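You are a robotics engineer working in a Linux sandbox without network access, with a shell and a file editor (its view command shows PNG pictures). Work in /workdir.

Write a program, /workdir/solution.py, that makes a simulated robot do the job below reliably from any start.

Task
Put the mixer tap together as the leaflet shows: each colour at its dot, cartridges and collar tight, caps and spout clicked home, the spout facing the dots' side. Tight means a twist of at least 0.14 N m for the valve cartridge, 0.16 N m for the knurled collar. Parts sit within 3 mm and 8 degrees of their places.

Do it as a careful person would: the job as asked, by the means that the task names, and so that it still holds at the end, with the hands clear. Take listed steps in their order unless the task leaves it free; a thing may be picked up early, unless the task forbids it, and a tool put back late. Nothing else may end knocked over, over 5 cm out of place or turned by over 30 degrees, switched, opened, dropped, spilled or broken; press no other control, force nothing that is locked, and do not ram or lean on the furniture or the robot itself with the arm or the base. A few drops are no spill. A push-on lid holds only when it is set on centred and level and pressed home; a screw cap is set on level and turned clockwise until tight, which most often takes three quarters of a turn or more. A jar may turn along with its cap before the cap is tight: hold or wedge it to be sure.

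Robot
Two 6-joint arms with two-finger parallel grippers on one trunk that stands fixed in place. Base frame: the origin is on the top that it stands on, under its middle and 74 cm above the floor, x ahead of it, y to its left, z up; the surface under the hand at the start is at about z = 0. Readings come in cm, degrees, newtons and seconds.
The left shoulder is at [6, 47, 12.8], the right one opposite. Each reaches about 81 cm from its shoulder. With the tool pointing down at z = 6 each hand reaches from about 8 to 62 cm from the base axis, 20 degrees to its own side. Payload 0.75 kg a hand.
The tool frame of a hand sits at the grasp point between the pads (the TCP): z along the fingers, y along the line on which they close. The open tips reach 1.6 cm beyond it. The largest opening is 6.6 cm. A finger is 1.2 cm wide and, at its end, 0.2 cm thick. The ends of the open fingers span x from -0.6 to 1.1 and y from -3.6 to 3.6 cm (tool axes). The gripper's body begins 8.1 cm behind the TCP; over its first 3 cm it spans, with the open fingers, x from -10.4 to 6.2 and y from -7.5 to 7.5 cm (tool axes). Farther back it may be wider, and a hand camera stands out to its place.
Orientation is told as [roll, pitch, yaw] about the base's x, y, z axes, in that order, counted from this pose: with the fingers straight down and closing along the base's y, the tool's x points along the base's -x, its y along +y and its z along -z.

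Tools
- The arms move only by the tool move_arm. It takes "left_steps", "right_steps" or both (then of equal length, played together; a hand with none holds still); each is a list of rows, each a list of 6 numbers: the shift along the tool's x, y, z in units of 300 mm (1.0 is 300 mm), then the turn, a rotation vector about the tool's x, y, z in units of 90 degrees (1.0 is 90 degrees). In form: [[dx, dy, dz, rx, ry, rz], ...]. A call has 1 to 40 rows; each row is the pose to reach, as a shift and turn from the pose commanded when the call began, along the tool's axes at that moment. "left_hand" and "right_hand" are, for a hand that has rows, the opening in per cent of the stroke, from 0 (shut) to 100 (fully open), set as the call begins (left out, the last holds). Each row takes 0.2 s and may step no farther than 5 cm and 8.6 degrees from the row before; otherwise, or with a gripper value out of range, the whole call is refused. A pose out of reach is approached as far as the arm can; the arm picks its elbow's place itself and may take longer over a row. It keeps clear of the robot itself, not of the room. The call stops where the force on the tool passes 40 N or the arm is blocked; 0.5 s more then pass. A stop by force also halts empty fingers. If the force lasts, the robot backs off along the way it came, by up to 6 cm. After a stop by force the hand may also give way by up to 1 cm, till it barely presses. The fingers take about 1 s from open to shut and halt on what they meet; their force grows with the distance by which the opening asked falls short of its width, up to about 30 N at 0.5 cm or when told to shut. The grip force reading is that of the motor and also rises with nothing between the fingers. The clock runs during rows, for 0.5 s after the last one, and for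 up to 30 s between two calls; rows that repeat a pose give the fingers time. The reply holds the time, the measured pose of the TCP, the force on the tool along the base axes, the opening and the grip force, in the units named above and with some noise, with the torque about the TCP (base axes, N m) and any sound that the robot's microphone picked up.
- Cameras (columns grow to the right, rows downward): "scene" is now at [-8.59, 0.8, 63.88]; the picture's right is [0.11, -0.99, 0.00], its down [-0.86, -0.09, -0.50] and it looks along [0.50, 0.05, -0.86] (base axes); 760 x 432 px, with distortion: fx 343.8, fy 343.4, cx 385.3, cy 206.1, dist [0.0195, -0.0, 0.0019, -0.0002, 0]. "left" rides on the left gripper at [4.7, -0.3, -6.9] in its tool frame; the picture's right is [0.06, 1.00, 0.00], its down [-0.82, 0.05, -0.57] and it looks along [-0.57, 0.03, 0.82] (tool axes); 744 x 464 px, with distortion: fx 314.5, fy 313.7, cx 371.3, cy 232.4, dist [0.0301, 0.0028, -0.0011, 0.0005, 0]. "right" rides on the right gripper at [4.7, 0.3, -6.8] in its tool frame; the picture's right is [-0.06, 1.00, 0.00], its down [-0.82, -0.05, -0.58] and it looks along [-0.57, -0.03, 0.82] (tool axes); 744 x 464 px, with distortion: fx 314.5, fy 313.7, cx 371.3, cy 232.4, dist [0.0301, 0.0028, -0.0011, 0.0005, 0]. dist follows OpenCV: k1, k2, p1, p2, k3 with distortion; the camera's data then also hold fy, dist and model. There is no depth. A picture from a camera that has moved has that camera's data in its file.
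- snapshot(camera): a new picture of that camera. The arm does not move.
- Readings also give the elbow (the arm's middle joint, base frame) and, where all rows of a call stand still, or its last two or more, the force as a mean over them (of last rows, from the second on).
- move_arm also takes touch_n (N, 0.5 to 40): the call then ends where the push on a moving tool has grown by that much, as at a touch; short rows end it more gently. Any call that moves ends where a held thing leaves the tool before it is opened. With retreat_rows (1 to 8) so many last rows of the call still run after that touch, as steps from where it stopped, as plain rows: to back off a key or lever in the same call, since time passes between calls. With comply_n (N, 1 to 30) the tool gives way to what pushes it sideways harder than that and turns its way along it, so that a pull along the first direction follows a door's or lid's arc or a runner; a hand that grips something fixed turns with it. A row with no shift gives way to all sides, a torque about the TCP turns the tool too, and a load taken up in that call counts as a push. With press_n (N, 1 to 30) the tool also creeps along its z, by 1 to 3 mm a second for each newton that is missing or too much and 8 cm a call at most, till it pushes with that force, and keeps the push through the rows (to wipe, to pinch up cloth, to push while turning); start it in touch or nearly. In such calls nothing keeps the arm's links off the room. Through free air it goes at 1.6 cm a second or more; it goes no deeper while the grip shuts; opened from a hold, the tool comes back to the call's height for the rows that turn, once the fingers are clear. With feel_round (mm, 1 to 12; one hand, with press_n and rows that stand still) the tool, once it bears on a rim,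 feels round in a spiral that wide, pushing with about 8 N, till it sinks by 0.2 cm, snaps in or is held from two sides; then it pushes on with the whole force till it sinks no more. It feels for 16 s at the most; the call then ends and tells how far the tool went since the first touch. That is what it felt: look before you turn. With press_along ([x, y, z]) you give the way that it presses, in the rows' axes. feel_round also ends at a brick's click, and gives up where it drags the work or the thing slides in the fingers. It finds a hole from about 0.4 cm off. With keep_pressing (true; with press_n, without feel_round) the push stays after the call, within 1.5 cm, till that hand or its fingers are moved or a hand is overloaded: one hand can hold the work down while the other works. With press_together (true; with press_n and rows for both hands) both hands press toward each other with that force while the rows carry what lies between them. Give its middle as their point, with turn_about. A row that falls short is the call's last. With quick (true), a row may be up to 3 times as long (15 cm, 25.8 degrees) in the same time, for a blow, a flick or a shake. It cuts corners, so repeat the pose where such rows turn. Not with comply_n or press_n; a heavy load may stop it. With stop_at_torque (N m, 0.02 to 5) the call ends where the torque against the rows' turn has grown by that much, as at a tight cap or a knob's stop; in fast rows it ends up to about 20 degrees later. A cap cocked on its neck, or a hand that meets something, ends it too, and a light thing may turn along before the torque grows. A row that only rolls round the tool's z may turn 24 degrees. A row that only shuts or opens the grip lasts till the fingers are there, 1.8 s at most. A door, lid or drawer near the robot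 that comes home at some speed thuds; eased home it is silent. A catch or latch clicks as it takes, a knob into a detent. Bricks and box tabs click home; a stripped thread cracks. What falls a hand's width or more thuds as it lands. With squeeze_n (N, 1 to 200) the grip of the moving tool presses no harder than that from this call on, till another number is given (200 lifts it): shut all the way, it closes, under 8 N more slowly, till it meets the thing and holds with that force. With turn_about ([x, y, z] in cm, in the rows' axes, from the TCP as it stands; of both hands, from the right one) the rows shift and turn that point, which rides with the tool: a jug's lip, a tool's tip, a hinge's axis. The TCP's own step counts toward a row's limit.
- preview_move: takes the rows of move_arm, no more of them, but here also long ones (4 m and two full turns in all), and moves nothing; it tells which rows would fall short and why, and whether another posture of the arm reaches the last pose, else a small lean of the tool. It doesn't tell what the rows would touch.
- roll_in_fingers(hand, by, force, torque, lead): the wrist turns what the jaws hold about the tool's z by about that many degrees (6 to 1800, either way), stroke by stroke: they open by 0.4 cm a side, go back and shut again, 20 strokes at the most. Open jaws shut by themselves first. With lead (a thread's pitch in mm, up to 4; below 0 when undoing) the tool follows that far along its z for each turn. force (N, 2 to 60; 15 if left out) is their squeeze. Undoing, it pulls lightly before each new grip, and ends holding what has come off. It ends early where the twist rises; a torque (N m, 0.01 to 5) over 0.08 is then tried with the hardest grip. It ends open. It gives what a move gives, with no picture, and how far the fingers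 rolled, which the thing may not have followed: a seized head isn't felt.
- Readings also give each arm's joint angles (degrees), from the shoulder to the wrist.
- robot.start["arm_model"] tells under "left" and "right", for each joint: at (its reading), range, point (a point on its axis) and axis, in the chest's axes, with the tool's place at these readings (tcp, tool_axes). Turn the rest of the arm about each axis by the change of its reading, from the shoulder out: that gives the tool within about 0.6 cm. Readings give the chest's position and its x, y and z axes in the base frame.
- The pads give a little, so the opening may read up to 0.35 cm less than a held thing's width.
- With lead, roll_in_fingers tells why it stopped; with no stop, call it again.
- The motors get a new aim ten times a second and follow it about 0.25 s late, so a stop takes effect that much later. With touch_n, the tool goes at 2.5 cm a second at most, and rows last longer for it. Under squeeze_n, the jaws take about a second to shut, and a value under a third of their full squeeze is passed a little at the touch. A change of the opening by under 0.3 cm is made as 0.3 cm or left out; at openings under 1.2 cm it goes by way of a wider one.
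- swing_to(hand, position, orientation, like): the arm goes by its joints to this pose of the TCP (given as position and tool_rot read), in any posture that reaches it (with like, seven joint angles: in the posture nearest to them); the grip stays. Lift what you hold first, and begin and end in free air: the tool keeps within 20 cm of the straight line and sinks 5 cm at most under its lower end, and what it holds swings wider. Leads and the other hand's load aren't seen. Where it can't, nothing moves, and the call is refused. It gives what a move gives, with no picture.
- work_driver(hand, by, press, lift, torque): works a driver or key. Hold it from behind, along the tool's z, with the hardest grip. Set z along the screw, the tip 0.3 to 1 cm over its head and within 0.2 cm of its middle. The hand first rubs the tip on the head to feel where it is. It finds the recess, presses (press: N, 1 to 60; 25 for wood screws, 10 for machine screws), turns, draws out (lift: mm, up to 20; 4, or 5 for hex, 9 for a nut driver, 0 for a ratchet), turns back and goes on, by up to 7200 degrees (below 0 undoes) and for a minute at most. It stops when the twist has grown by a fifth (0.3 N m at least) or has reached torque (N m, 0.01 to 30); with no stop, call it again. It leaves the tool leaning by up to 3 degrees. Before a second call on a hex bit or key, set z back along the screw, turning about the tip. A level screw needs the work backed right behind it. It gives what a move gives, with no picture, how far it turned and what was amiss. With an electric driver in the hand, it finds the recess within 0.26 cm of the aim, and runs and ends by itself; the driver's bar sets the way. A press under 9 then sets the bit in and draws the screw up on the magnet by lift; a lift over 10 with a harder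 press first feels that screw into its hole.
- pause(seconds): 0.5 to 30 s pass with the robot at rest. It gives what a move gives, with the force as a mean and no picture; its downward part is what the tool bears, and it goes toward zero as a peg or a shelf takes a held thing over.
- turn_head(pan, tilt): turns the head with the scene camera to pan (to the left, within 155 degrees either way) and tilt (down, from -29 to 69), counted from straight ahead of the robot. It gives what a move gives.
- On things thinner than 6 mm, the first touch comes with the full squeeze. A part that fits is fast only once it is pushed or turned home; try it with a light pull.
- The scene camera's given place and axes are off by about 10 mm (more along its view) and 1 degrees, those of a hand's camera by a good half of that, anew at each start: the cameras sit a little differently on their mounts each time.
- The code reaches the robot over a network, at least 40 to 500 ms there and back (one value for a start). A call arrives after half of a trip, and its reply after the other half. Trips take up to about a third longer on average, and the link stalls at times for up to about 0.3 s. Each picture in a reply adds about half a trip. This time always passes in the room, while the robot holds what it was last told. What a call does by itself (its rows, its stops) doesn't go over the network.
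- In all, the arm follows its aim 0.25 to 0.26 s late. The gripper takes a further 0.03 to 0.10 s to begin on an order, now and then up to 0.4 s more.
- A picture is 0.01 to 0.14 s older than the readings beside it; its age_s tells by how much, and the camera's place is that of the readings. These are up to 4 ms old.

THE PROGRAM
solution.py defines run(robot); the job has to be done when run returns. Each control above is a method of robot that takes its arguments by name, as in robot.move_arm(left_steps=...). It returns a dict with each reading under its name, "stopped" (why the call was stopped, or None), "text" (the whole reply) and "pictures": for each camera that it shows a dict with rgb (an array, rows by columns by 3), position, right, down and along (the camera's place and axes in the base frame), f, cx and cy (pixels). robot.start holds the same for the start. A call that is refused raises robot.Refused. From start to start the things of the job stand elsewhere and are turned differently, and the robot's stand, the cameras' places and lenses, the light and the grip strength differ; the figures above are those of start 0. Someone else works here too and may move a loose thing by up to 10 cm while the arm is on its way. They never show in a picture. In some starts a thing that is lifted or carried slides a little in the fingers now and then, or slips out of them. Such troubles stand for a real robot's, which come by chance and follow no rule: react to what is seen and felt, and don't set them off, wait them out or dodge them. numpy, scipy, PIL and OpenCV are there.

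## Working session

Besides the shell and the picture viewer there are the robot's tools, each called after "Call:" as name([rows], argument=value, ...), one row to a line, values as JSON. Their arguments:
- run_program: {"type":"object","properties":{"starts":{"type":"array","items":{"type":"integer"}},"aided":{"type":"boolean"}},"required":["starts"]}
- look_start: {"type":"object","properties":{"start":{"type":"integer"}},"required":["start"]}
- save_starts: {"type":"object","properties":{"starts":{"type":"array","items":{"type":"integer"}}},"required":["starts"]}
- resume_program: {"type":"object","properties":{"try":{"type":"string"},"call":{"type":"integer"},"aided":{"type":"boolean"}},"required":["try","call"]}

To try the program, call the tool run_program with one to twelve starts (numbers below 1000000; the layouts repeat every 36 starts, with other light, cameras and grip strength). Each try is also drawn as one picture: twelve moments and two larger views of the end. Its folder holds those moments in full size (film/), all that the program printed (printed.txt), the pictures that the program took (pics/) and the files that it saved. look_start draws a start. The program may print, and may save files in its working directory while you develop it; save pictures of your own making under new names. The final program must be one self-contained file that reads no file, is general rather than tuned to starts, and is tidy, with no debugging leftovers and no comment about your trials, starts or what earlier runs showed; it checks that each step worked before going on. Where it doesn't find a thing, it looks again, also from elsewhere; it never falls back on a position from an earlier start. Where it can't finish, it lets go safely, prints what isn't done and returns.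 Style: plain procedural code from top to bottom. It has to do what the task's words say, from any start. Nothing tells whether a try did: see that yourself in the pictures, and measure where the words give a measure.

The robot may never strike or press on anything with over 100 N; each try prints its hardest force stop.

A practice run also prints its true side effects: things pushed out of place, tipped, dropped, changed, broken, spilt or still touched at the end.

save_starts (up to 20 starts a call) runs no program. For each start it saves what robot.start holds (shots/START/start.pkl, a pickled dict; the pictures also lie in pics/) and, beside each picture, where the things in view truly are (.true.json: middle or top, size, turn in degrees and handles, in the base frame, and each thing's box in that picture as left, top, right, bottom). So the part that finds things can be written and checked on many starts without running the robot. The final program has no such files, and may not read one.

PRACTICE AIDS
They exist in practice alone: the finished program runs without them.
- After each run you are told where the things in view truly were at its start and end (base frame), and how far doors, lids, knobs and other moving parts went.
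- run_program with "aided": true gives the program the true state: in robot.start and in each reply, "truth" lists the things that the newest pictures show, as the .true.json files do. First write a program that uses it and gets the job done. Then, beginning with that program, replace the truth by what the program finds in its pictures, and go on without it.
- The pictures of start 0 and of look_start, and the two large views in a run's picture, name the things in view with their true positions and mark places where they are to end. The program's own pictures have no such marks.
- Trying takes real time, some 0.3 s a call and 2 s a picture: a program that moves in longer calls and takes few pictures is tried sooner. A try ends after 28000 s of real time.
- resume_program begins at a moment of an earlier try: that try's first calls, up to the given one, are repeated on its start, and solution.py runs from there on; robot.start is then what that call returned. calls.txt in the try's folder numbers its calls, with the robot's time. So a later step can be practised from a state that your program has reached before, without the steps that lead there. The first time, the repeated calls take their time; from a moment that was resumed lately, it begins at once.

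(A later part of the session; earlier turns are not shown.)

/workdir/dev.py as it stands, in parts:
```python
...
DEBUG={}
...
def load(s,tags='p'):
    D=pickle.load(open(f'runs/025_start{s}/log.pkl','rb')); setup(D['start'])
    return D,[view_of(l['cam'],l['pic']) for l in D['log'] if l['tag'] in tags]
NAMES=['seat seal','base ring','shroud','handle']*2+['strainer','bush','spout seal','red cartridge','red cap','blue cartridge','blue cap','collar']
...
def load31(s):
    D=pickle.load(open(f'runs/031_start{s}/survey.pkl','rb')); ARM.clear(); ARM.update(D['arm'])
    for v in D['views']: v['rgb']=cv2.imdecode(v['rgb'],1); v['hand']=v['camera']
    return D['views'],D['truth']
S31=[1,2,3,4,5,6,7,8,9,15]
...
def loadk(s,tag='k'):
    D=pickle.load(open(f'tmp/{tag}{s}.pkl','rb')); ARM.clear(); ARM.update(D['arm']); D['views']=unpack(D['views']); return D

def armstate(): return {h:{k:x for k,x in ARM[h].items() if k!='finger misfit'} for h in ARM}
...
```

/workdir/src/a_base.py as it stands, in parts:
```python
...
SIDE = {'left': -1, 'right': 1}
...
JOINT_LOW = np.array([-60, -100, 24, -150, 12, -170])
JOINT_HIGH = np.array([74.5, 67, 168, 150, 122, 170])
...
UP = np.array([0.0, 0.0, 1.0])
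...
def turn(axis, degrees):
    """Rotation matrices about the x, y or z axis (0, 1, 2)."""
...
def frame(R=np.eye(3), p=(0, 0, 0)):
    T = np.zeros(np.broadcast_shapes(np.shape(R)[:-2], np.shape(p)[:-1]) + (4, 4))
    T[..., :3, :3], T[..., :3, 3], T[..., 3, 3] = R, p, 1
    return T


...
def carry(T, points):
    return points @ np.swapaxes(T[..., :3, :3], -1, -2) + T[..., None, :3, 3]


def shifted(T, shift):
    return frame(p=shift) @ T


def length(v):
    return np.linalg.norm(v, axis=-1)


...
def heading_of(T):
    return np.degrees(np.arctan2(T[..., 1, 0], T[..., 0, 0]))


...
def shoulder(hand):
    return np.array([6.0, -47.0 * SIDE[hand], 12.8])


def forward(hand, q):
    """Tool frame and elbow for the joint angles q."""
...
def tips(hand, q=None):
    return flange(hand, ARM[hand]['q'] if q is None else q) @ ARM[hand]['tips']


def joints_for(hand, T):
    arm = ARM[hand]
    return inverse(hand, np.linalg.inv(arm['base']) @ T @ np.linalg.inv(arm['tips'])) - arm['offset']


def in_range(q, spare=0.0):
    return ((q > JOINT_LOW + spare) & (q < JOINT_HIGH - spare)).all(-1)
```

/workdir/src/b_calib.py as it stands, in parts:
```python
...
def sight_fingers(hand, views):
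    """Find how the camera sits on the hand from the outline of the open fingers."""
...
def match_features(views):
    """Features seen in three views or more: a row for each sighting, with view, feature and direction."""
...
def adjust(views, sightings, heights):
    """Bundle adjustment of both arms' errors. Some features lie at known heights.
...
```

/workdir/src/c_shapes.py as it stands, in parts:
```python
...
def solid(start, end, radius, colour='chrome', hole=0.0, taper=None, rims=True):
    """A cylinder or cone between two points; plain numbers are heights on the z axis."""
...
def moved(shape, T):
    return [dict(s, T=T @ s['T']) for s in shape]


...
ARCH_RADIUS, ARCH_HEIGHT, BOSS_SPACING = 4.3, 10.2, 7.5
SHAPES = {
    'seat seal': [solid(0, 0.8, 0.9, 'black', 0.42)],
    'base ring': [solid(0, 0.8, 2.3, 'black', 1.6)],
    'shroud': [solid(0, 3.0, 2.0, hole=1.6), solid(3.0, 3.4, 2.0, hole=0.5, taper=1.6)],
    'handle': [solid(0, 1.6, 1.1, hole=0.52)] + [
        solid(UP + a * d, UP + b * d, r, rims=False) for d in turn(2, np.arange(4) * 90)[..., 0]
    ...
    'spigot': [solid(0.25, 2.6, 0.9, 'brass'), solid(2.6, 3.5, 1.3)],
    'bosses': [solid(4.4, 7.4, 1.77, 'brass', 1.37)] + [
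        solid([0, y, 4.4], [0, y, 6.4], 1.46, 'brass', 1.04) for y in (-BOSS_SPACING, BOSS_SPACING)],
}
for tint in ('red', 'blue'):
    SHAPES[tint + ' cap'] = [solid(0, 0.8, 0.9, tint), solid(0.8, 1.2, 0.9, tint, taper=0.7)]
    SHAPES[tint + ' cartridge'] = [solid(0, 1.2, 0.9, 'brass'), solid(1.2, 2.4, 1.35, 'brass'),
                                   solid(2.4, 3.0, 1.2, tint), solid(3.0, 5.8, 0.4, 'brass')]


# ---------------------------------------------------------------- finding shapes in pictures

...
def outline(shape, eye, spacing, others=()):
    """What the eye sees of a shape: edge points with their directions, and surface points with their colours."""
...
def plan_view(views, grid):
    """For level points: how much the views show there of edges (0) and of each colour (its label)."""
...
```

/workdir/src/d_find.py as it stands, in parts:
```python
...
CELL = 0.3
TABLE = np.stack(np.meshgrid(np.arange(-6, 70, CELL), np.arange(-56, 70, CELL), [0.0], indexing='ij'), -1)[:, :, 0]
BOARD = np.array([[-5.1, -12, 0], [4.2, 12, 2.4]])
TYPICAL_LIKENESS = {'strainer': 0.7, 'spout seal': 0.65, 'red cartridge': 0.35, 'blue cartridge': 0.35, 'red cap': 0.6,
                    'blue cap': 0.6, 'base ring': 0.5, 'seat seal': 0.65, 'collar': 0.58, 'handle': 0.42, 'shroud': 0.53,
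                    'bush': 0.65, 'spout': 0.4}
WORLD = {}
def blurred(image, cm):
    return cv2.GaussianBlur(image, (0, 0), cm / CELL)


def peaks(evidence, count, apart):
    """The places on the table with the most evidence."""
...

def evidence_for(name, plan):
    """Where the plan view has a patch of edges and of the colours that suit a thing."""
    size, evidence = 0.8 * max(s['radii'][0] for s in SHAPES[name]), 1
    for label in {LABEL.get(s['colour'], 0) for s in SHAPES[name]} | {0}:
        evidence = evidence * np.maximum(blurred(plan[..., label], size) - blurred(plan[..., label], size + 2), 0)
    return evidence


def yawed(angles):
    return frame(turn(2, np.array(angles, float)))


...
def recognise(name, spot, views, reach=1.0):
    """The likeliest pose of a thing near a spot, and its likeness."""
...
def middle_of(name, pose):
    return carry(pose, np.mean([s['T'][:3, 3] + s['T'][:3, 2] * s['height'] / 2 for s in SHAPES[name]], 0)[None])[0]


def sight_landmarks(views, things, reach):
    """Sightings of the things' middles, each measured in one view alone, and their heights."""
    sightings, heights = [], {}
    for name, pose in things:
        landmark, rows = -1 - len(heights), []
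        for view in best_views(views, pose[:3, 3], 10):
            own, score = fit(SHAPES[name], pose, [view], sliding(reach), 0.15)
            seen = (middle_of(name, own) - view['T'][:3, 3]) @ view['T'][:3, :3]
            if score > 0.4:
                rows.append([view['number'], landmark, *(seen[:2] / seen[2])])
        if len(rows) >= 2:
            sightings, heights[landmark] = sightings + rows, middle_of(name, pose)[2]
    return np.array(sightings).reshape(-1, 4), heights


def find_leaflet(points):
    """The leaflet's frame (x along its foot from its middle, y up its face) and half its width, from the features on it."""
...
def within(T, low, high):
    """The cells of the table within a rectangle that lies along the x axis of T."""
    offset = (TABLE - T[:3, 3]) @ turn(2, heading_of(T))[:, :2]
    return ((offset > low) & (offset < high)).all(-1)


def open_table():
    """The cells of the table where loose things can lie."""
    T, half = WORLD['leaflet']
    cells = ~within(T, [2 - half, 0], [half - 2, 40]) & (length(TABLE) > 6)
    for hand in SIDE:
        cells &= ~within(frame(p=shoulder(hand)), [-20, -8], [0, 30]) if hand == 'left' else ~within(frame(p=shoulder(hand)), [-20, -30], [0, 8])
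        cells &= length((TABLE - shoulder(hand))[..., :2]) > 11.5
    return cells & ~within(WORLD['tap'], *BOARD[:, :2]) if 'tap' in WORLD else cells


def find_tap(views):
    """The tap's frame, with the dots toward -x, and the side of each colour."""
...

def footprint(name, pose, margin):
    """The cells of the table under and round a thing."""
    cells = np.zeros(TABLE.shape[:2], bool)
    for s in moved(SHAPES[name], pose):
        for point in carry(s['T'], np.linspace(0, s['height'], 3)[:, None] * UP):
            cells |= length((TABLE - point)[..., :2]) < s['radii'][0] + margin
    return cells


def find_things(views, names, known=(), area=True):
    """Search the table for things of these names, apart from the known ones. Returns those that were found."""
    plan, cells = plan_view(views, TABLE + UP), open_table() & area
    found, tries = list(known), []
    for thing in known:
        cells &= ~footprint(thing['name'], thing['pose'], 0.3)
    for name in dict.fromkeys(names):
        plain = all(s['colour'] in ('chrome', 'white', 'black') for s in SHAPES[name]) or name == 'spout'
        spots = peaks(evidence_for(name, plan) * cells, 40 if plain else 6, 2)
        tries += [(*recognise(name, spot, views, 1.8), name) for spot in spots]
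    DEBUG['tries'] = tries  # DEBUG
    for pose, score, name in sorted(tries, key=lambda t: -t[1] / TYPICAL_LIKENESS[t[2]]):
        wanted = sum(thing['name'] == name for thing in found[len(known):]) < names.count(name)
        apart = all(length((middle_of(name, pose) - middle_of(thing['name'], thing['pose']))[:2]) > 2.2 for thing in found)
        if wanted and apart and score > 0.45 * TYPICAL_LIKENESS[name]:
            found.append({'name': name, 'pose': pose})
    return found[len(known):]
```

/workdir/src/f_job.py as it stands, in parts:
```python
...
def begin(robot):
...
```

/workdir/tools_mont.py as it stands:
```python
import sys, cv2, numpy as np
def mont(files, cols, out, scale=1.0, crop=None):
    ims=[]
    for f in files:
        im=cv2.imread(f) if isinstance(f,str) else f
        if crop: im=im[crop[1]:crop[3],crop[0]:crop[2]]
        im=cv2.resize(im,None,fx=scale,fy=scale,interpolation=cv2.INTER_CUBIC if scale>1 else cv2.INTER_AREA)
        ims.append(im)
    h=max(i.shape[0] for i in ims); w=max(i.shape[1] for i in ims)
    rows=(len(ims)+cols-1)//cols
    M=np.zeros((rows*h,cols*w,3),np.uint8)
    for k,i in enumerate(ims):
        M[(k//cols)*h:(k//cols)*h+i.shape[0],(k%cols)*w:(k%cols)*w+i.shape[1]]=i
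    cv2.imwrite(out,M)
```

```bash
cd /workdir; sed -n 57,65p exp/x.py; for n in 4 5 6; do echo "## m$n"; cat exp/m$n.py; done; echo; cut -c1-150 runs/013_start0/printed.txt | sed -n 14,50p
```

```text
    if rel:
        r=jaw(robot,h,op); rep('open',h,r); print(odd(r)); slide(robot,h,shifted(tips(h),[0,0,15-tips(h)[2,3]]),1.5); snap(robot,h,tag+' done'); print(tru(name))
def roll(robot,h,deg,**kw):
    n=int(abs(deg)/20)+1
    r=robot.move_arm(**{h+'_steps':[[0,0,0,0,0,deg*(k+1)/n/90] for k in range(n)]},**kw); take_readings(h,r)
    ARM[h]['command'][5]+=SIDE[h]*deg
    if r['stopped']: print(odd(r)); ARM[h]['command']=ARM[h]['q'].copy()
    return r
def sp(): return [(t['centre'],t['yaw'],t['tilt'],t['foot_top_z']) for t in ARM['truth'] if 'tap' in t['name']]
## m4
def run(robot):
    init(robot); h='left'
    P=np.array([34.5,10.6,7.0])
    def at(a,z=0): return tip_frame(P+[0,0,z],a)@frame(p=[.3,0,0])
    jmove(robot,h,at(-10,7),left_hand=60); a=100; jmove(robot,h,at(a,7))
    r=slide(robot,h,at(a,1)); settle(robot,h,at(a,1)); r=slide(robot,h,at(a),.3); settle(robot,h,at(a))
    for sq,n in ((12,16),(200,12)):
      r=jaw(robot,h,0,8,squeeze_n=sq); rep('shut',h,r,at(a))
      for k in range(n):
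        a-=8
        r=follow(robot,h,straight(h,tips(h),at(a),1),learn=False); T=tips(h); snap(robot,h,'s')
        print(a,rotvec(T@np.linalg.inv(at(a)))[2].round(2),r['left_wrist_torque'][2],r['left_grip_force'],tru('valve cartridge')[0][1:],[l for l in r['text'].split('\n') if not l.startswith(('left','right','time','chest','head','stops'))])
    r=jaw(robot,h,3.8); slide(robot,h,shifted(tips(h),[0,0,7]),1.5); snap(robot,h,'top'); print(tru('valve cartridge')[0])
    save()
## m5
def run(robot):
    init(robot); h='left'; ARM[h]['tips']=ARM[h]['tips']@frame(p=[0,.0,0])
    jmove(robot,h,tip_frame([34,14,15],-40)); D=[34.5,10.54]
    put(robot,h,'ring',[32.9,22.3],.25,-70,5.8,10,D,-90,11,4.9,4.3,'base ring')
    put(robot,h,'shroud',[13.2,-2.5],2.0,-80,5.4,12,D,-90,11,5.7,5.1,'valve shroud')
    put(robot,h,'handle',[23.8,29.4],.9,92-135,3.4,15,D,-45,11,9.3,8.3,'cross handle',fmax=14)
    put(robot,h,'cap',[24.6,4.2],.35,-60,3.0,25,D,-45,11,11.0,9.2,'index cap',fmax=28)
    save()
## m6
def run(robot):
    init(robot); h='left'
    at=lambda z:tip_frame([34.5,10.54,z],-45)
    def pull():
        jaw(robot,h,3); slide(robot,h,at(12)); settle(robot,h,at(12)); slide(robot,h,at(10.7),.3); settle(robot,h,at(10.7)); r=jaw(robot,h,0,8,squeeze_n=5); rep('shut',h,r); print(odd(r))
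        r=slide(robot,h,at(11.1),.1,learn=False); rep('pull',h,r); print(odd(r)); snap(robot,h,'pull'); print(tru('index cap'))
        r=slide(robot,h,at(10.75),.1,learn=False); r=jaw(robot,h,3); print(odd(r)); slide(robot,h,at(13)); snap(robot,h,'after'); print(tru('index cap'))
    pull()
    r=jaw(robot,h,0,8,squeeze_n=10); print(odd(r)); slide(robot,h,at(12)); settle(robot,h,at(12))
    for z in np.arange(11.6,8.5,-.25):
        r=follow(robot,h,[joints_for(h,at(z))]*2,learn=False); rep('z%.2f'%z,h,r,at(z)); print(odd(r)) if odd(r) else 0
        if r[h+'_ft_force'][2]>33 or r['stopped']: break
    snap(robot,h,'pressed'); print(tru('index cap'))
    r=slide(robot,h,at(13),learn=False); print(odd(r)); snap(robot,h,'pressed'); print(tru('index cap'))
    pull()
    save()

('valve cartridge', [34.5, 10.5, 8.5], 55.0, 0)
200 [-0.11  0.14 -0.18] [0.33 0.26 0.1 ] [-2.3, 3.7, 8.2] [0.12, 0.02, 0.06] 2.6 []
220 [-0.13  0.17 -0.18] [0.48 0.34 0.53] [-1.0, 3.2, 9.8] [0.1, 0.01, 0.04] 2.6 []
240 [-0.1   0.19 -0.2 ] [0.52 0.39 0.35] [-2.0, 0.9, 11.7] [0.32, 0.2, 0.06] 2.6 []
('valve cartridge', [34.5, 10.5, 8.5], -4.0, 0)
260 [-0.06  0.24 -0.22] [0.36 0.05 0.48] [3.8, -3.5, 2.3] [0.36, 0.21, 0.08] 2.6 []
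280 [-0.04  0.21 -0.24] [0.41 0.12 0.68] [-1.6, 3.9, 7.5] [-0.12, -0.06, 0.04] 2.6 []
300 [ 0.01  0.22 -0.24] [0.57 0.09 0.36] [-2.8, 4.2, 7.7] [0.02, -0.16, 0.02] 2.6 []
('valve cartridge', [34.5, 10.5, 8.5], -64.0, 0)
320 [ 0.08  0.06 -0.27] [ 0.1  -0.14  0.73] [-4.4, 6.1, 0.0] [-0.14, -0.18, 0.01] 2.6 []
340 [ 0.05  0.03 -0.29] [-0.13 -0.21  0.45] [1.1, -1.3, 8.1] [0.25, 0.14, 0.05] 2.6 []
360 [ 0.04  0.01 -0.27] [-0.09 -0.05  0.57] [-5.7, 6.6, -0.8] [-0.27, -0.27, 0.01] 2.6 []
('valve cartridge', [34.5, 10.5, 8.4], -124.0, 0)
380 [-0.    0.01 -0.28] [ 0.   -0.    0.68] [-6.3, 7.4, 1.3] [-0.16, -0.04, 0.02] 2.6 []
400 [-0.06  0.02 -0.29] [-0.14 -0.03  0.49] [-5.8, 6.2, 0.9] [0.23, -0.09, 0.0] 2.6 []
420 [-0.08  0.04 -0.3 ] [ 0.06 -0.08  0.48] [-6.1, 7.3, 0.5] [-0.16, -0.15, 0.01] 2.6 []
('valve cartridge', [34.5, 10.5, 8.4], 176.0, 0)
440 [-0.12  0.06 -0.28] [ 0.01 -0.01  0.45] [-7.6, 8.6, 2.2] [0.11, -0.2, 0.01] 2.6 []
460 [-0.14  0.09 -0.28] [0.12 0.11 0.62] [-6.5, 9.1, 0.9] [0.0, -0.27, 0.03] 2.6 []
480 [-0.1   0.12 -0.34] [0.19 0.2  0.61] [-8.3, 10.9, 2.0] [-0.08, -0.19, 0.02] 2.6 []
('valve cartridge', [34.5, 10.5, 8.4], 116.0, 0)
500 [-0.09  0.16 -0.35] [0.34 0.18 0.71] [-7.0, 10.2, 5.3] [-0.07, -0.01, 0.05] 2.6 []
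520 [-0.08  0.19 -0.35] [0.43 0.24 0.44] [-0.3, 0.5, 10.7] [0.25, 0.03, 0.03] 2.6 []
540 [-0.05  0.22 -0.37] [0.38 0.25 0.47] [-1.6, 1.7, 13.0] [0.33, 0.08, 0.04] 2.6 []
('valve cartridge', [34.5, 10.5, 8.4], 56.0, 0)
560 [-0.04  0.24 -0.38] [0.41 0.18 0.49] [-3.4, 5.8, 10.8] [-0.08, -0.12, 0.03] 2.6 []
580 [ 0.    0.23 -0.39] [0.5  0.11 0.49] [-0.1, 1.2, 11.2] [0.34, 0.09, 0.03] 2.6 []
600 [ 0.05  0.21 -0.38] [0.46 0.04 0.78] [0.6, 1.3, 12.4] [0.19, 0.08, 0.05] 2.6 []
('valve cartridge', [34.5, 10.5, 8.3], -4.0, 0)
620 [ 0.08  0.13 -0.69] [0.23 0.12 0.46] [0.1, 1.4, 3.8] [0.15, -0.03, 0.05] 2.6 []
640 [ 0.07  0.1  -0.7 ] [0.1  0.01 0.68] [0.1, 2.1, 4.7] [0.15, -0.04, 0.06] 2.6 []
660 [ 0.08  0.06 -0.7 ] [-0.03 -0.14  0.3 ] [3.0, -2.1, 7.4] [0.26, 0.13, 0.02] 2.6 []
('valve cartridge', [34.5, 10.5, 8.3], -63.0, 0)
680 [ 0.05  0.03 -0.7 ] [-0.19 -0.1   0.52] [-4.4, 7.8, 3.6] [-0.04, -0.16, 0.01] 2.6 []
700 [ 0.01  0.02 -0.7 ] [-0.04  0.06  0.51] [-1.9, 4.7, 2.4] [0.08, -0.08, -0.02] 2.6 []
720 [-0.02  0.   -0.7 ] [-0.1   0.07  0.6 ] [-5.7, 7.6, 3.3] [-0.01, -0.2, 0.06] 2.6 []
('valve cartridge', [34.5, 10.5, 8.3], -122.0, 0)
```

```bash
cd /workdir; cut -c1-150 runs/018_start0/printed.txt | sed -n 14,50p; echo; cut -c1-170 runs/019_start0/printed.txt | tail -22
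```

```text
bush settled [ 48.89 -38.71   2.1 ] err [-0.01 -0.01 -0.  ] rot [-0.56  0.12  0.29] w 3.7 F [-0.6, 0.8, 2.6] [-0.05, 0.13, -0.03] grip 0.1 
bush down [ 48.87 -38.55   1.  ] err [-0.03  0.15  0.1 ] rot [0.03 0.14 0.24] w 3.7 F [0.4, 0.1, 2.3] [-0.12, 0.11, 0.04] grip 0.1 
bush settled [ 48.89 -38.71   0.85] err [-0.01 -0.01 -0.05] rot [ 0.03  0.13 -0.16] w 3.7 F [0.4, 0.1, 2.3] [-0.12, 0.11, 0.04] grip 0.1 
bush shut [ 48.88 -38.74   0.82] err [-0.02 -0.04 -0.08] rot [ 0.03  0.13 -0.36] w 2.45 F [-1.3, 0.2, 3.9] [-0.01, 0.02, -0.02] grip 7.5 
bush up [ 48.77 -38.79  11.76]  w 2.45 F [0.3, 0.0, -2.5] [0.09, -0.15, -0.02] grip 7.0 
[('spout bush', [34.5, 3.0, 8.7], -149.0, 0)]
bush z0 [34.5   3.11  7.84] err [0.   0.07 0.17] rot [0.27 0.06 0.12] w 2.45 F [0.9, 2.4, 1.1] [-0.16, 0.04, 0.02] grip 7.1 
[('spout bush', [34.5, 3.1, 7.9], -149.0, 1)]
open [34.62  3.05  7.76]  w 3.75 F [-0.5, -3.4, 1.7] [0.08, -0.06, 0.02] grip 0.2 
[]
[('spout bush', [34.5, 2.9, 5.9], -151.0, 0)]
seal pre [29.83 47.19  1.56] err [-0.07  0.09 -0.04] rot [ 0.23 -0.07  0.29] w 3.75 F [0.9, 0.2, 3.6] [0.01, 0.2, 0.04] grip 0.1 
seal settled [29.93 47.06  1.67] err [ 0.03 -0.04  0.07] rot [ 0.13 -0.1  -0.52] w 3.75 F [0.9, 0.2, 3.6] [0.01, 0.2, 0.04] grip 0.1 
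seal down [30.03 47.07  0.45] err [ 0.13 -0.03  0.05] rot [0.2  0.14 0.37] w 3.75 F [0.4, -0.6, 2.2] [-0.04, 0.21, 0.05] grip 0.1 
seal settled [29.91 47.14  0.44] err [0.01 0.04 0.04] rot [ 0.11  0.2  -0.23] w 3.75 F [0.4, -0.6, 2.2] [-0.04, 0.21, 0.05] grip 0.1 
seal shut [30.03 47.09  0.53] err [ 0.13 -0.01  0.13] rot [ 0.11 -0.1  -0.43] w 1.5 F [0.6, 0.5, 0.0] [-0.01, 0.01, 0.01] grip 4.0 
seal up [29.86 47.   12.01]  w 1.5 F [0.9, 0.2, -3.2] [0.03, -0.18, -0.02] grip 4.0 
[('spout seal', [34.3, 3.1, 8.1], -31.0, 0)]
seal z0 [34.46  2.98  8.04] err [-0.04 -0.06  0.31] rot [-0.17 -0.   -0.2 ] w 1.5 F [3.3, -5.5, 2.3] [0.2, 0.04, 0.0] grip 3.6 
[('spout seal', [34.3, 3.0, 7.8], -32.0, 0)]
open [34.47  2.99  8.02]  w 3.7 F [-2.1, 3.2, -0.5] [-0.07, -0.03, 0.0] grip 0.0 
[]
[('spout seal', [34.4, 3.0, 7.1], -33.0, 12)]
collar pre [31.88 33.91  1.71] err [-0.02  0.01 -0.09] rot [-0.14 -0.15  0.25] w 5.7 F [0.2, 0.1, 1.6] [-0.04, -0.06, 0.03] grip 0.0 
collar settled [31.88 33.91  1.71] err [-0.02  0.01 -0.09] rot [-0.14 -0.15  0.25] w 5.7 F [0.2, 0.1, 1.6] [-0.04, -0.06, 0.03] grip 0.0 
collar down [31.85 33.83  0.58] err [-0.05 -0.07 -0.02] rot [ 0.    0.1  -0.49] w 5.7 F [0.7, -0.4, 2.2] [0.1, 0.15, -0.03] grip 0.1 
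collar settled [31.93 33.91  0.6 ] err [0.03 0.01 0.  ] rot [0.11 0.02 0.02] w 5.7 F [0.7, -0.4, 2.2] [0.1, 0.15, -0.03] grip 0.1 
collar shut [31.93 33.86  0.61] err [ 0.03 -0.04  0.01] rot [0.   0.12 0.01] w 4.22 F [-2.7, 0.8, -0.2] [-0.09, -0.15, -0.02] grip 13.7 
collar up [31.77 33.83 11.84]  w 4.22 F [0.2, -0.4, -3.6] [-0.06, -0.18, -0.05] grip 13.4 
[('knurled collar', [34.6, 3.0, 8.5], 163.0, 1)]
collar z0 [34.45  3.07  8.27] err [-0.05  0.03  0.06] rot [ 0.17  0.06 -0.02] w 4.2 F [3.4, -5.4, -1.3] [0.05, 0.07, -0.04] grip 12.9 
collar z7.4 [34.38  3.02  8.14] err [-0.12 -0.02  0.13] rot [-0.03  0.25  0.1 ] w 4.2 F [3.4, -4.9, -0.5] [0.1, 0.04, -0.02] grip 13.0 
collar z7.2 [34.45  3.05  7.97] err [-0.05  0.01  0.16] rot [-0.13  0.15  0.12] w 4.2 F [1.7, -1.7, 2.3] [0.18, 0.1, 0.02] grip 12.9 
collar z7.0 [34.41  3.07  7.76] err [-0.09  0.03  0.15] rot [-0.03  0.15  0.13] w 4.2 F [0.1, -0.1, 1.3] [0.14, 0.1, -0.02] grip 12.7 
collar z6.8 [34.45  3.05  7.62] err [-0.05  0.01  0.21] rot [-0.12  0.05  0.15] w 4.2 F [0.6, -0.6, 1.6] [0.14, 0.12, -0.01] grip 12.9 
collar z6.6 [34.4   3.03  7.37] err [-0.1  -0.01  0.16] rot [-0.13  0.14  0.07] w 4.2 F [1.3, -0.8, 4.7] [0.21, 0.04, 0.05] grip 13.2 
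collar z6.4 [34.4   3.03  7.36] err [-0.1  -0.01  0.35] rot [-0.13  0.14  0.07] w 4.2 F [0.5, -1.8, 6.9] [0.2, 0.08, 0.01] grip 12.7 

8 4.15 [34.65  3.39  7.78] [0.04, 0.11, 0.02] -0.62 ([34.5, 3.0, 7.2], -14.0, 0) [('spout seal', [34.4, 3.0, 7.0], -31.0, 0)] [] 2.199999999999818
9 4.17 [34.63  3.38  7.82] [0.02, 0.11, 0.05] -0.89 ([34.5, 3.0, 7.2], -113.0, 0) [('spout seal', [34.4, 3.0, 7.0], -31.0, 0)] [] 2.0
10 4.08 [34.58  3.35  7.89] [-0.14, -0.03, 0.03] -0.75 ([34.5, 3.0, 7.1], 147.0, 0) [('spout seal', [34.4, 3.0, 7.0], -31.0, 0)] [] 2.1000000000001364
11 0.47 [34.92  3.38  8.09] [-0.04, -0.02, 0.05] -0.31 ([34.5, 3.0, 7.1], 137.0, 0) [('spout seal', [34.4, 3.0, 7.0], -31.0, 0)] [] 2.0
12 0.0 [34.98  3.44  8.08] [-0.13, -0.09, 0.01] -0.31 ([34.5, 3.0, 7.1], 127.0, 0) [('spout seal', [34.4, 3.0, 7.0], -31.0, 0)] [] 2.0
13 0.0 [34.9   3.45  8.08] [-0.16, -0.09, -0.02] -0.28 ([34.5, 3.0, 7.1], 120.0, 0) [('spout seal', [34.4, 3.0, 7.0], -31.0, 0)] [] 2.099999999999909
[('tap spout', [45.0, -23.4, 7.7], 0.0, 3)]
shut [ 44.99 -19.13   9.14] err [-0.01 -0.03 -0.06] rot [-0.06 -0.11  0.04] w 1.73 F [-0.1, -0.5, 3.5] [-0.1, 0.02, 0.04] grip 30.0 
up [ 44.99 -19.25  12.67]  w 1.75 F [2.3, 1.1, -5.2] [0.07, -0.09, -0.02] grip 29.7 
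[{'name': 'tap spout', 'centre': [45.0, -23.4, 10.6], 'size': [2.6, 10.8, 15.6], 'yaw': 1.0, 'tilt': 4, 'foot_top_z': [2.5, 18.8]}]
Traceback (most recent call last):
  File "solution.py", line 261, in run
    jmove(robot,h,G(11)); snap(robot,h,'over'); print([t for t in ARM['truth'] if 'tap' in t['name']])
    ~~~~~^^^^^^^^^^^^^^^
  File "solution.py", line 194, in jmove
    a=ARM[h]['q']; b=joints_for(h,T); assert in_range(b),b
                                             ~~~~~~~~^^^
AssertionError: [ 64.99  51.75  11.19 -14.38 110.14  58.22]
```

```bash
cd /workdir; cat > t3.py <<'E'
from dev import *
ims=[]
for s in (1,9,15,4,7,5):
    D=loadk(s,'l'); V=D['views']; W=pickle.load(open(f'tmp/w{s}.pkl','rb')); WORLD.clear(); WORLD.update(W['world']); c=open_table()[...,None]*.7+.3
    t=time.time(); M=plan_view(V,TABLE+1.3*UP).astype(np.float32); t=time.time()-t
    a=np.dstack([M[...,0]*1.6,M[...,LABEL['black']],M[...,LABEL['dark']]]).clip(0,1)
    ims+=[(a*255*c).astype(np.uint8)[::-1,::-1]]
    M=plan_view(V,TABLE+2.6*UP).astype(np.float32)
    e=np.maximum(blurred(M[...,LABEL['dark']],1.4)-blurred(M[...,LABEL['dark']],3.4),0)*open_table()
    P=np.array(peaks(e,20,2)); d=length(P[:,:2]-(WORLD['tap'][:2,3]+[10.5,-22.3])); print(s,t,np.where(d<2)[0],d.min())
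mont(ims,3,'tmp/m.png',1.2)
E
python3 t3.py
```

```text
1 3.7919774055480957 [] 2.1746797465376715
9 3.0669026374816895 [15] 1.1541369069571286
15 3.6876490116119385 [] 2.1036577668435075
4 3.1211612224578857 [14] 1.9451765986668144
7 3.446152925491333 [] 2.330737222425749
5 3.1350347995758057 [] 2.5517272581529866
```

View /workdir/tmp/m.png

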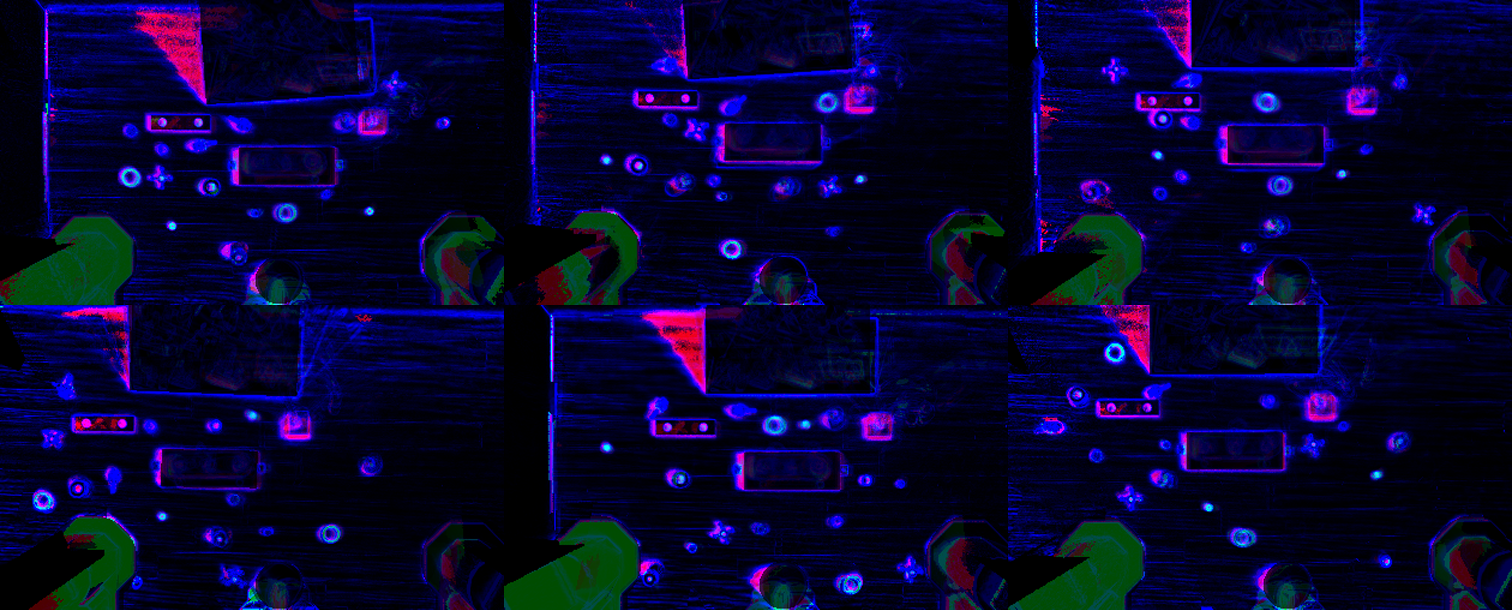

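```bash
cd /workdir; python3 - <<'E'
import re
p='src/c_shapes.py'; s=open(p).read()
s=s.replace("""    'bosses': [solid(4.4, 7.4, 1.77, 'brass', 1.37)] + [
        solid([0, y, 4.4], [0, y, 6.4], 1.46, 'brass', 1.04) for y in (-BOSS_SPACING, BOSS_SPACING)],
}
""","""    'stand': [solid(0, 2.6, 2.5, 'dark')],
    'middle boss': [solid(4.4, 7.4, 1.77, 'brass', 1.37)],
}
""")
s=s.replace("""for tint in ('red', 'blue'):
""","""for tint in ('red', 'blue'):
    SHAPES[tint + ' boss'] = [solid(4.4, 6.4, 1.46, 'brass', 1.04)]
""")
s=s.replace("""solid(3.0, 5.8, 0.4, 'brass')]
""","""solid(3.0, 5.8, 0.4, 'brass')]
SHAPES['bosses'] = (SHAPES['middle boss'] + moved(SHAPES['red boss'], frame(p=[0, BOSS_SPACING, 0]))
                    + moved(SHAPES['blue boss'], frame(p=[0, -BOSS_SPACING, 0])))
""")
open(p,'w').write(s)
p='src/d_find.py'; s=open(p).read()
s=s.replace("""BOARD = np.array([[-5.1, -12, 0], [4.2, 12, 2.4]])
""","""BOARD = np.array([[-5.1, -12, 0], [4.2, 12, 2.4]])
RACK = np.array([[-2, -7.5, 0], [2, 7.5, 1.3]])
""")
s=s.replace("""        cells &= ~within(frame(p=shoulder(hand)), [-20, -8], [0, 30]) if hand == 'left' else ~within(frame(p=shoulder(hand)), [-20, -30], [0, 8])
        cells &= length((TABLE - shoulder(hand))[..., :2]) > 11.5
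""","""        offset = (TABLE - shoulder(hand))[..., :2]
        cells &= (length(offset) > 11.5) & ((offset[..., 0] > 0) | (offset[..., 1] * SIDE[hand] > 8))
""")
s=s.replace('''def footprint(''','''def find_rack(plan):
    """The frame of the low rack: where edges best make up all four sides of its outline."""
    edges, half, tries = (plan[..., 0] * open_table()).astype(np.float32), RACK[1, :2], []
    for yaw in range(-90, 90, 4):
        offset = CELL * np.stack(np.meshgrid(*[np.arange(-28, 29)] * 2, indexing='ij'), -1) @ turn(2, yaw)[:2, :2]
        sides = [(np.abs(offset[..., k] - way * half[k]) < 0.35) & (np.abs(offset[..., 1 - k]) < half[1 - k])
                 for k in (0, 1) for way in (-1, 1)]
        score = np.min([cv2.filter2D(edges, -1, side / side.sum()) for side in sides], 0)
        tries.append((score.max(), frame(turn(2, yaw), TABLE.reshape(-1, 3)[score.argmax()])))
    DEBUG['rack'] = max(t[0] for t in tries)  # DEBUG
    WORLD['rack'] = max(tries, key=lambda t: t[0])[1]


def footprint(''')
old=s[s.index('def find_things('):]
new='''def find_things(views, plan, names, known=(), area=True):
    """Search the table for things of these names, apart from the known ones. Returns those that were found."""
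    cells, found, tries = open_table() & area, list(known), []
    for thing in known:
        cells &= ~footprint(thing['name'], thing['pose'], 0.3)
    for name in dict.fromkeys(names):
        plain = all(s['colour'] in ('chrome', 'white', 'black') for s in SHAPES[name])
        spots = peaks(evidence_for('stand' if name == 'spout' else name, plan) * cells, 30 if plain else 6, 2)
        tries += [(*recognise(name, spot, views, 1.8), name) for spot in spots]
    DEBUG['tries'] = tries  # DEBUG
    for pose, score, name in sorted(tries, key=lambda t: -t[1] / TYPICAL_LIKENESS[t[2]]):
        wanted = sum(thing['name'] == name for thing in found[len(known):]) < names.count(name)
        apart = all(length((middle_of(name, pose) - middle_of(thing['name'], thing['pose']))[:2]) > 2.2 for thing in found)
        if wanted and apart and score > 0.45 * TYPICAL_LIKENESS[name]:
            found.append({'name': name, 'pose': pose})
    return found[len(known):]


def calibrate(views):
    """Work out both arms' errors from the survey: by the fingers, by features, and by parts of known height."""
    for hand in SIDE:
        sight_fingers(hand, [view for view in views if view['hand'] == hand])
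    for number, view in enumerate(views):
        view['number'] = number
    features = match_features(views)
    find_leaflet(adjust(views, features, {}))
    for reach in (2, 0.6):
        plan = plan_view(views, TABLE + 0.8 * UP)
        marks = find_things(views, plan, ['strainer', 'spout seal', 'red cap', 'blue cap'] + ['seat seal', 'base ring'] * 2, count=5)
        sightings, heights = sight_landmarks(views, marks, reach)
        find_leaflet(adjust(views, np.r_[features, sightings], heights))
'''
s=s.replace(old,new).replace("def find_things(views, plan, names, known=(), area=True):","def find_things(views, plan, names, known=(), area=True, count=30):").replace("30 if plain else 6","count if plain else 6")
s=s.replace("""    for name, pose in things:
        landmark, rows = -1 - len(heights), []""","""    for thing in things:
        name, pose, landmark, rows = thing['name'], thing['pose'], -1 - len(heights), []""")
open(p,'w').write(s)
E
cat > t2.py <<'E'
from dev import *
for s in S31[int(sys.argv[1])::2]:
    V,truth=load31(s); WORLD.clear(); t0=time.time()
    calibrate(V); t1=time.time(); e=DEBUG['error'][DEBUG['known']]; msg='marks %d err %.2f'%(len(DEBUG['above']),np.median(e))
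    find_tap(V); t2=time.time(); plan=plan_view(V,TABLE+UP); find_rack(plan); t3=time.time()
    F=find_things(V,plan,NAMES+['spout']); T=DEBUG['tries']; out=[]; E=[]
    for n in dict.fromkeys(NAMES+['spout']):
        C=np.array([t['centre'][:2] for m,t in zip(NAMES,truth) if m==n]) if n!='spout' else WORLD['tap'][None,:2,3]+[10.5,-22.3]
        mid=lambda p:(middle_of(n,p) if n!='spout' else p[:3,3])[:2]
        d=lambda p:length(C-mid(p)).min()
        rank=max([([k for k,(p,sc,m) in enumerate([t for t in T if t[2]==n]) if length(c-mid(p))<1.5]+[99])[0] for c in C])
        ok=sum(d(f['pose'])<1.5 for f in F if f['name']==n)==max(NAMES.count(n),1)
        if not ok or rank>15 or n=='spout': out.append('%s #%d%s'%(n,rank,'' if ok else ' MISSED'))
    print(s,'%.0f %.0f %.0f %.0fs'%(t1-t0,t2-t1,t3-t2,time.time()-t3),msg,'rack %.2f'%DEBUG['rack'],(WORLD['rack']-WORLD['tap'])[:2,3],'%.0f'%heading_of(WORLD['rack']),'; '.join(out),flush=True)
    pickle.dump(dict(world=WORLD,things=F,arm=armstate(),truth=truth),open(f'tmp/w{s}.pkl','wb'))
E
(python3 t2.py 0 > tmp/o0.txt 2>&1 &  python3 t2.py 1 > tmp/o1.txt 2>&1; wait); cat tmp/o0.txt tmp/o1.txt
```

```text
1 22 8 1 21s marks 8 err 0.49 rack 0.42 [40.86 32.18] -10 spout #0
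3 22 13 2 25s marks 8 err 0.37 rack 0.43 [10.58 26.48] 2 spout #2
5 27 10 2 19s marks 8 err 0.40 rack 0.43 [10.82 26.4 ] 10 spout #0
7 22 9 2 22s marks 7 err 0.38 rack 0.43 [39.98 29.44] 14 shroud #99 MISSED; spout #0
9 27 10 2 21s marks 8 err 0.35 rack 0.45 [ 6.23 19.42] -2 spout #0
2 22 8 1 18s marks 8 err 0.35 rack 0.42 [ 34.02 -21.22] -90 shroud #99 MISSED; spout #0
4 28 11 2 24s marks 8 err 0.46 rack 0.42 [10.94 26.4 ] 2 spout #0
6 27 9 2 20s marks 8 err 0.46 rack 0.48 [ 9.68 32.88] 74 shroud #99 MISSED; spout #0
8 20 9 2 19s marks 8 err 0.46 rack 0.41 [19.84 26.98] -78 shroud #16; spout #0
15 30 10 2 26s marks 8 err 0.41 rack 0.44 [10.66 26.04] 38 shroud #21; spout #0
```

```bash
cd /workdir; cat > t3.py <<'E'
from dev import *
for s in S31[int(sys.argv[1])::2]:
    D=loadk(s,'l'); V=D['views']; W=pickle.load(open(f'tmp/w{s}.pkl','rb')); WORLD.clear(); WORLD.update(W['world']); truth=D['truth']
    out=[]
    P={z:plan_view(V,TABLE+z*UP) for z in (1.2,3.2)}
    p=P[1.2].copy(); p[...,0]-=blurred(p[...,0],1.0); find_rack(p); out.append('rack %.2f %s %.0f'%(DEBUG['rack'],(WORLD['rack']-WORLD['tap'])[:2,3],heading_of(WORLD['rack'])))
    cells=open_table()&~within(WORLD['rack'],*RACK[:,:2])
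    for n in ('shroud','collar','handle','bush'):
        C=np.array([t['centre'][:2] for m,t in zip(NAMES,truth) if m==n]); r=[]
        for z in P:
            e=P[z][...,0]; fine=np.abs(e-blurred(e,.5))
            for ev in (evidence_for(n,P[z]), np.maximum(blurred(fine,1.2)-blurred(fine,3.5),0)):
                S=np.array(peaks(ev*cells,60,2)); r.append(max([(list(np.where(length(S[:,:2]-c)<1.8)[0])+[99])[0] for c in C]))
        out.append('%s %s'%(n,np.array(r)))
    print(s,'; '.join(out),flush=True)
E
(python3 t3.py 0 > tmp/o0.txt 2>&1 &  python3 t3.py 1 > tmp/o1.txt 2>&1; wait); cat tmp/o0.txt tmp/o1.txt
```

```text
1 rack 0.11 [10.26 26.48] -2; shroud [18 99 21  1]; collar [9 8 8 6]; handle [10 25 99 99]; bush [ 0  1  2 21]
3 rack 0.07 [10.58 26.48] -2; shroud [21 99 27  2]; collar [ 4  8  6 35]; handle [12 99 16 99]; bush [ 0  5  4 58]
5 rack 0.12 [10.52 26.4 ] -2; shroud [10 43 10  2]; collar [13  0 50 23]; handle [ 7 12 20 99]; bush [ 0  1  8 15]
7 rack 0.10 [10.28 26.44] -2; shroud [33 99 40  5]; collar [ 3  6  8 17]; handle [11 19 18 28]; bush [ 1  9  5 52]
9 rack 0.12 [10.43 26.32] -2; shroud [15 99 20  1]; collar [ 4  0  2 33]; handle [ 3 57  6 99]; bush [ 4 99 28 99]
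2 rack 0.12 [10.62 26.48] -2; shroud [32 99 37  5]; collar [ 5  0  6 28]; handle [ 2  6  2 40]; bush [ 2 32  9 99]
4 rack 0.15 [10.94 26.1 ] -2; shroud [12 39 12  1]; collar [12  0 99 51]; handle [16 25 99 99]; bush [ 1 13  4 59]
6 rack 0.11 [10.58 26.28] 2; shroud [35 99 28  3]; collar [ 5  0  7 48]; handle [ 2  2 14 25]; bush [ 1 20  3 99]
8 rack 0.12 [10.54 26.38] -2; shroud [50 99 31  3]; collar [ 2  0  3 47]; handle [ 4 25  3 42]; bush [ 0  3  5 34]
15 rack 0.11 [10.36 26.34] 2; shroud [20 56 18  2]; collar [ 4  7  4 99]; handle [ 3  8 99 99]; bush [ 4 58 11 99]
```

```bash
cd /workdir; python3 - <<'E'
p='src/d_find.py'; s=open(p).read()
old=s[s.index('def evidence_for('):s.index('def yawed(')]
s=s.replace(old,'''def patches(image, size):
    return np.maximum(blurred(image, size) - blurred(image, size + 2), 0)


def likely_spots(name, plan, cells, count):
    """Where the plan view has a patch of edges and of the colours that suit a thing, or, for chrome, of crisp edges."""
    shape = SHAPES['stand' if name == 'spout' else name]
    size, labels = 0.8 * max(s['radii'][0] for s in shape), {LABEL.get(s['colour'], 0) for s in shape} | {0}
    evidence = np.prod([patches(plan[..., label], size) for label in labels], 0)
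    if len(labels) > 1:
        return peaks(evidence * cells, count, 2)
    crisp = patches(np.abs(plan[..., 0] - blurred(plan[..., 0], 0.5)), 1.2)
    return peaks(evidence * cells, 2 * count, 2) + peaks(crisp * cells, count, 2)


''')
s=s.replace('''def find_rack(plan):''','def find_rack(views):').replace('''    edges, half, tries = (plan[..., 0] * open_table()).astype(np.float32), RACK[1, :2], []
''','''    edges = plan_view(views, TABLE + RACK[1, 2] * UP)[..., 0]
    edges, half, tries = (edges - blurred(edges, 1)) * open_table(), RACK[1, :2], []
''').replace("range(-90, 90, 4):","range(-90, 90, 3):")
s=s.replace("""    return cells & ~within(WORLD['tap'], *BOARD[:, :2]) if 'tap' in WORLD else cells
""","""    for name, corners in (('tap', BOARD), ('rack', RACK)):
        if name in WORLD:
            cells &= ~within(WORLD[name], *corners[:, :2])
    return cells
""")
s=s.replace("def find_things(views, plan, names, known=(), area=True, count=30):","def find_things(views, names, known=(), area=True, count=10):")
s=s.replace("cells, found, tries = open_table() & area, list(known), []","cells, found, plans, tries = open_table() & area, list(known), {}, []")
old=s[s.index("        plain = all("):s.index("    DEBUG['tries']")]
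s=s.replace(old,'''        level = 3.2 if name == 'shroud' else 1.1
        if level not in plans:
            plans[level] = plan_view(views, TABLE + level * UP)
        tries += [(*recognise(name, spot, views, 1.8), name) for spot in likely_spots(name, plans[level], cells, count)]
''')
s=s.replace("""        plan = plan_view(views, TABLE + 0.8 * UP)
        marks = find_things(views, plan, [""","""        marks = find_things(views, [""").replace("count=5)","count=4)")
open(p,'w').write(s)
s=open('t2.py').read().replace("plan=plan_view(V,TABLE+UP); find_rack(plan)","find_rack(V)").replace("find_things(V,plan,","find_things(V,")
open('t2.py','w').write(s)
E
cat > src/e_plan.py <<'E'


# ---------------------------------------------------------------- keeping clear of things

def block(low, high, spacing):
    """Points over the faces of a box."""
    axes = [np.linspace(a, b, int((b - a) / spacing) + 2) for a, b in zip(low, high)]
    points = np.stack(np.meshgrid(*axes), -1).reshape(-1, 3)
    return points[((points == low) | (points == high)).any(1)]


def skin(shape, spacing):
    """Points over the sides and ends of a shape's solids."""
    points = []
    for s in shape:
        radius = s['radii'][0]
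        box = block((-radius, -radius, 0), (radius, radius, s['height']), spacing)
        box[:, :2] *= (np.abs(box[:, :2]).max(1) / np.maximum(length(box[:, :2]), 1e-6))[:, None]
        points.append(carry(s['T'], box))
    return np.concatenate(points)


def furnish():
    """Note what stands still, and the bounds beyond which walls may begin."""
    (leaflet, half), tap = WORLD['leaflet'], WORLD['tap']
    robot_body = [solid(0, 1, 5.5), solid(1, 60, 6.2)]
    for hand in SIDE:
        base = [solid(0, 1.5, 11), solid(1.5, 13, 9.8), solid(13, 20, 6.5)]
        robot_body += moved(base, frame(p=shoulder(hand) * [1, 1, 0]))
    stands = [carry(thing['pose'], block((-2.7, -2.7, 0), (2.7, 2.7, 2.6), 0.5))
              for thing in WORLD['things'] if thing['name'] == 'spout']
    WORLD['fixtures'] = np.concatenate(stands + [
        carry(tap, block(*BOARD, 0.5)), carry(tap, block((-2.9, -10.6, 2.4), (2.9, 10.6, 4.4), 0.5)),
        carry(tap, block((-1.5, -14.2, 0), (1.5, 14.2, 0.7), 0.5)), carry(tap, skin(SHAPES['bosses'], 0.4)),
        carry(WORLD['rack'], block(*RACK, 0.5)), carry(leaflet, block((-half, 0, -0.3), (half, 32, 0), 0.8)),
        skin(robot_body, 1.2)])
    places = np.array([thing['pose'][:3, 3] for thing in WORLD['things']])
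    WORLD['bounds'] = [max(places[:, 0].max() + 6, leaflet[0, 3] + 18), max(places[:, 1].max() + 9, 57),
                       max(9 - places[:, 1].min(), 62)]


def obstacles(without=None):
    return cKDTree(np.concatenate([WORLD['fixtures']] + [
        carry(thing['pose'], skin(SHAPES[thing['name']], 0.4)) for thing in WORLD['things'] if thing is not without]))


def finger_points(opening):
    """Points on both fingers in the fingertips' frame, each with the distance that counts as a touch."""
    return np.array([[x, side * (opening / 2 + y), -d, 0.15 + 0.08 * d] for d in np.r_[0:3:0.5, 3:9:1.0]
                     for x in np.linspace(-0.5 - 0.37 * d, 0.5 + 0.2 * d, 3) for y in (0, 0.2 + 0.45 * d) for side in (-1, 1)])


HAND_BODY = np.concatenate([block(low, high, 2.6) for low, high in [
    ((-2.9, -7.7, -12.1), (2.1, 7.7, -8.9)), ((3.8, -2.2, -11.1), (5.8, 2.2, -8.9)),
    ((-11.4, -2.5, -16.1), (-3, 2.5, -11.1)), ((-4.2, -3.8, -21), (3.4, 3.8, -13.5))]])


def distance_to_room(points, room, most):
    ahead, left, right = WORLD['bounds']
    return np.min([room.query(points, distance_upper_bound=most)[0], ahead - points[..., 0],
                   left - points[..., 1], right + points[..., 1]], 0)


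def gaps(hand, q, opening, room, load=np.zeros((0, 3))):
    """The room that is left round the arm, the hand and the points of its load, for each set of joint angles."""
    T, fingers = tips(hand, q), finger_points(opening)
    body, elbow = carry(T, HAND_BODY), forward(hand, q)[1]
    forearm = np.linspace(elbow, T[..., :3, 3] - 21.6 * T[..., :3, 2], 5, axis=-2)
    return np.concatenate([distance_to_room(carry(T, fingers[:, :3]), room, 3) - fingers[:, 3],
                           np.minimum(distance_to_room(body, room, 3.5), body[..., 2] + 0.5) - 1.1,
                           distance_to_room(carry(T, load), room, 2.5) - 0.2,
                           distance_to_room(forearm, room, 7) - 4.5], -1).min(-1).clip(None, 2)


def strain(hand, frames):
    """How awkward it is for an arm to bring its fingertips to these frames; infinite where it can't."""
    q, lean = joints_for(hand, frames), np.degrees(np.arccos(np.clip(-frames[..., 2, 2], -1, 1)))
    spare = np.minimum(q - JOINT_LOW, JOINT_HIGH - q) / [6, 10, 15, 30, 15, 40]
    cost = (np.maximum(1 - spare, 0) ** 2).sum(-1) + (lean / 45) ** 2 + (q[..., 3] / 120) ** 2 + (q[..., 5] / 200) ** 2
    return np.where(in_range(q) & (lean < 57) & (np.abs(frames[..., 2, 1]) < 0.09), cost, np.inf)


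def backed(T, cm):
    return T @ frame(p=[0, 0, -cm])


def visit_cost(hand, frames, opening, room, extra=0.0, most=40):
    """The cost of coming to each frame, with open fingers along the tool's axis or with a load from above."""
    stages = [frames, backed(frames, 2), backed(frames, HOVER), shifted(frames, LIFT * UP)]
    cost = np.max([strain(hand, stage) for stage in stages], 0) + extra
    for tried, first in zip(*np.unique(np.zeros(1), return_index=True)):
        pass
    return cost
E
(python3 t2.py 0 > tmp/o0.txt 2>&1 &  python3 t2.py 1 > tmp/o1.txt 2>&1; wait); cat tmp/o0.txt tmp/o1.txt
```

```text
1 19 8 2 15s marks 8 err 0.50 rack 0.13 [10.56 26.5 ] -3 spout #0
3 23 10 2 13s marks 8 err 0.37 rack 0.10 [10.28 26.48] -3 spout #2
5 21 10 2 14s marks 8 err 0.40 rack 0.10 [10.22 26.4 ] -3 spout #0
7 20 8 2 17s marks 7 err 0.38 rack 0.09 [10.28 26.44] -3 shroud #24; spout #0
9 25 12 3 17s marks 8 err 0.35 rack 0.13 [10.43 26.32] -3 shroud #21; spout #0
2 20 8 2 15s marks 8 err 0.43 rack 0.10 [10.6  26.48] 0 shroud #23; spout #0
4 30 10 2 16s marks 8 err 0.39 rack 0.14 [10.62 23.08] -3 spout #0
6 21 9 2 16s marks 8 err 0.38 rack 0.12 [10.58 26.28] -3 shroud #24; spout #0
8 21 10 2 19s marks 8 err 0.44 rack 0.11 [10.54 26.38] -3 shroud #27; spout #0
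15 27 10 2 17s marks 8 err 0.41 rack 0.10 [10.36 26.34] -3 shroud #19; spout #0
```

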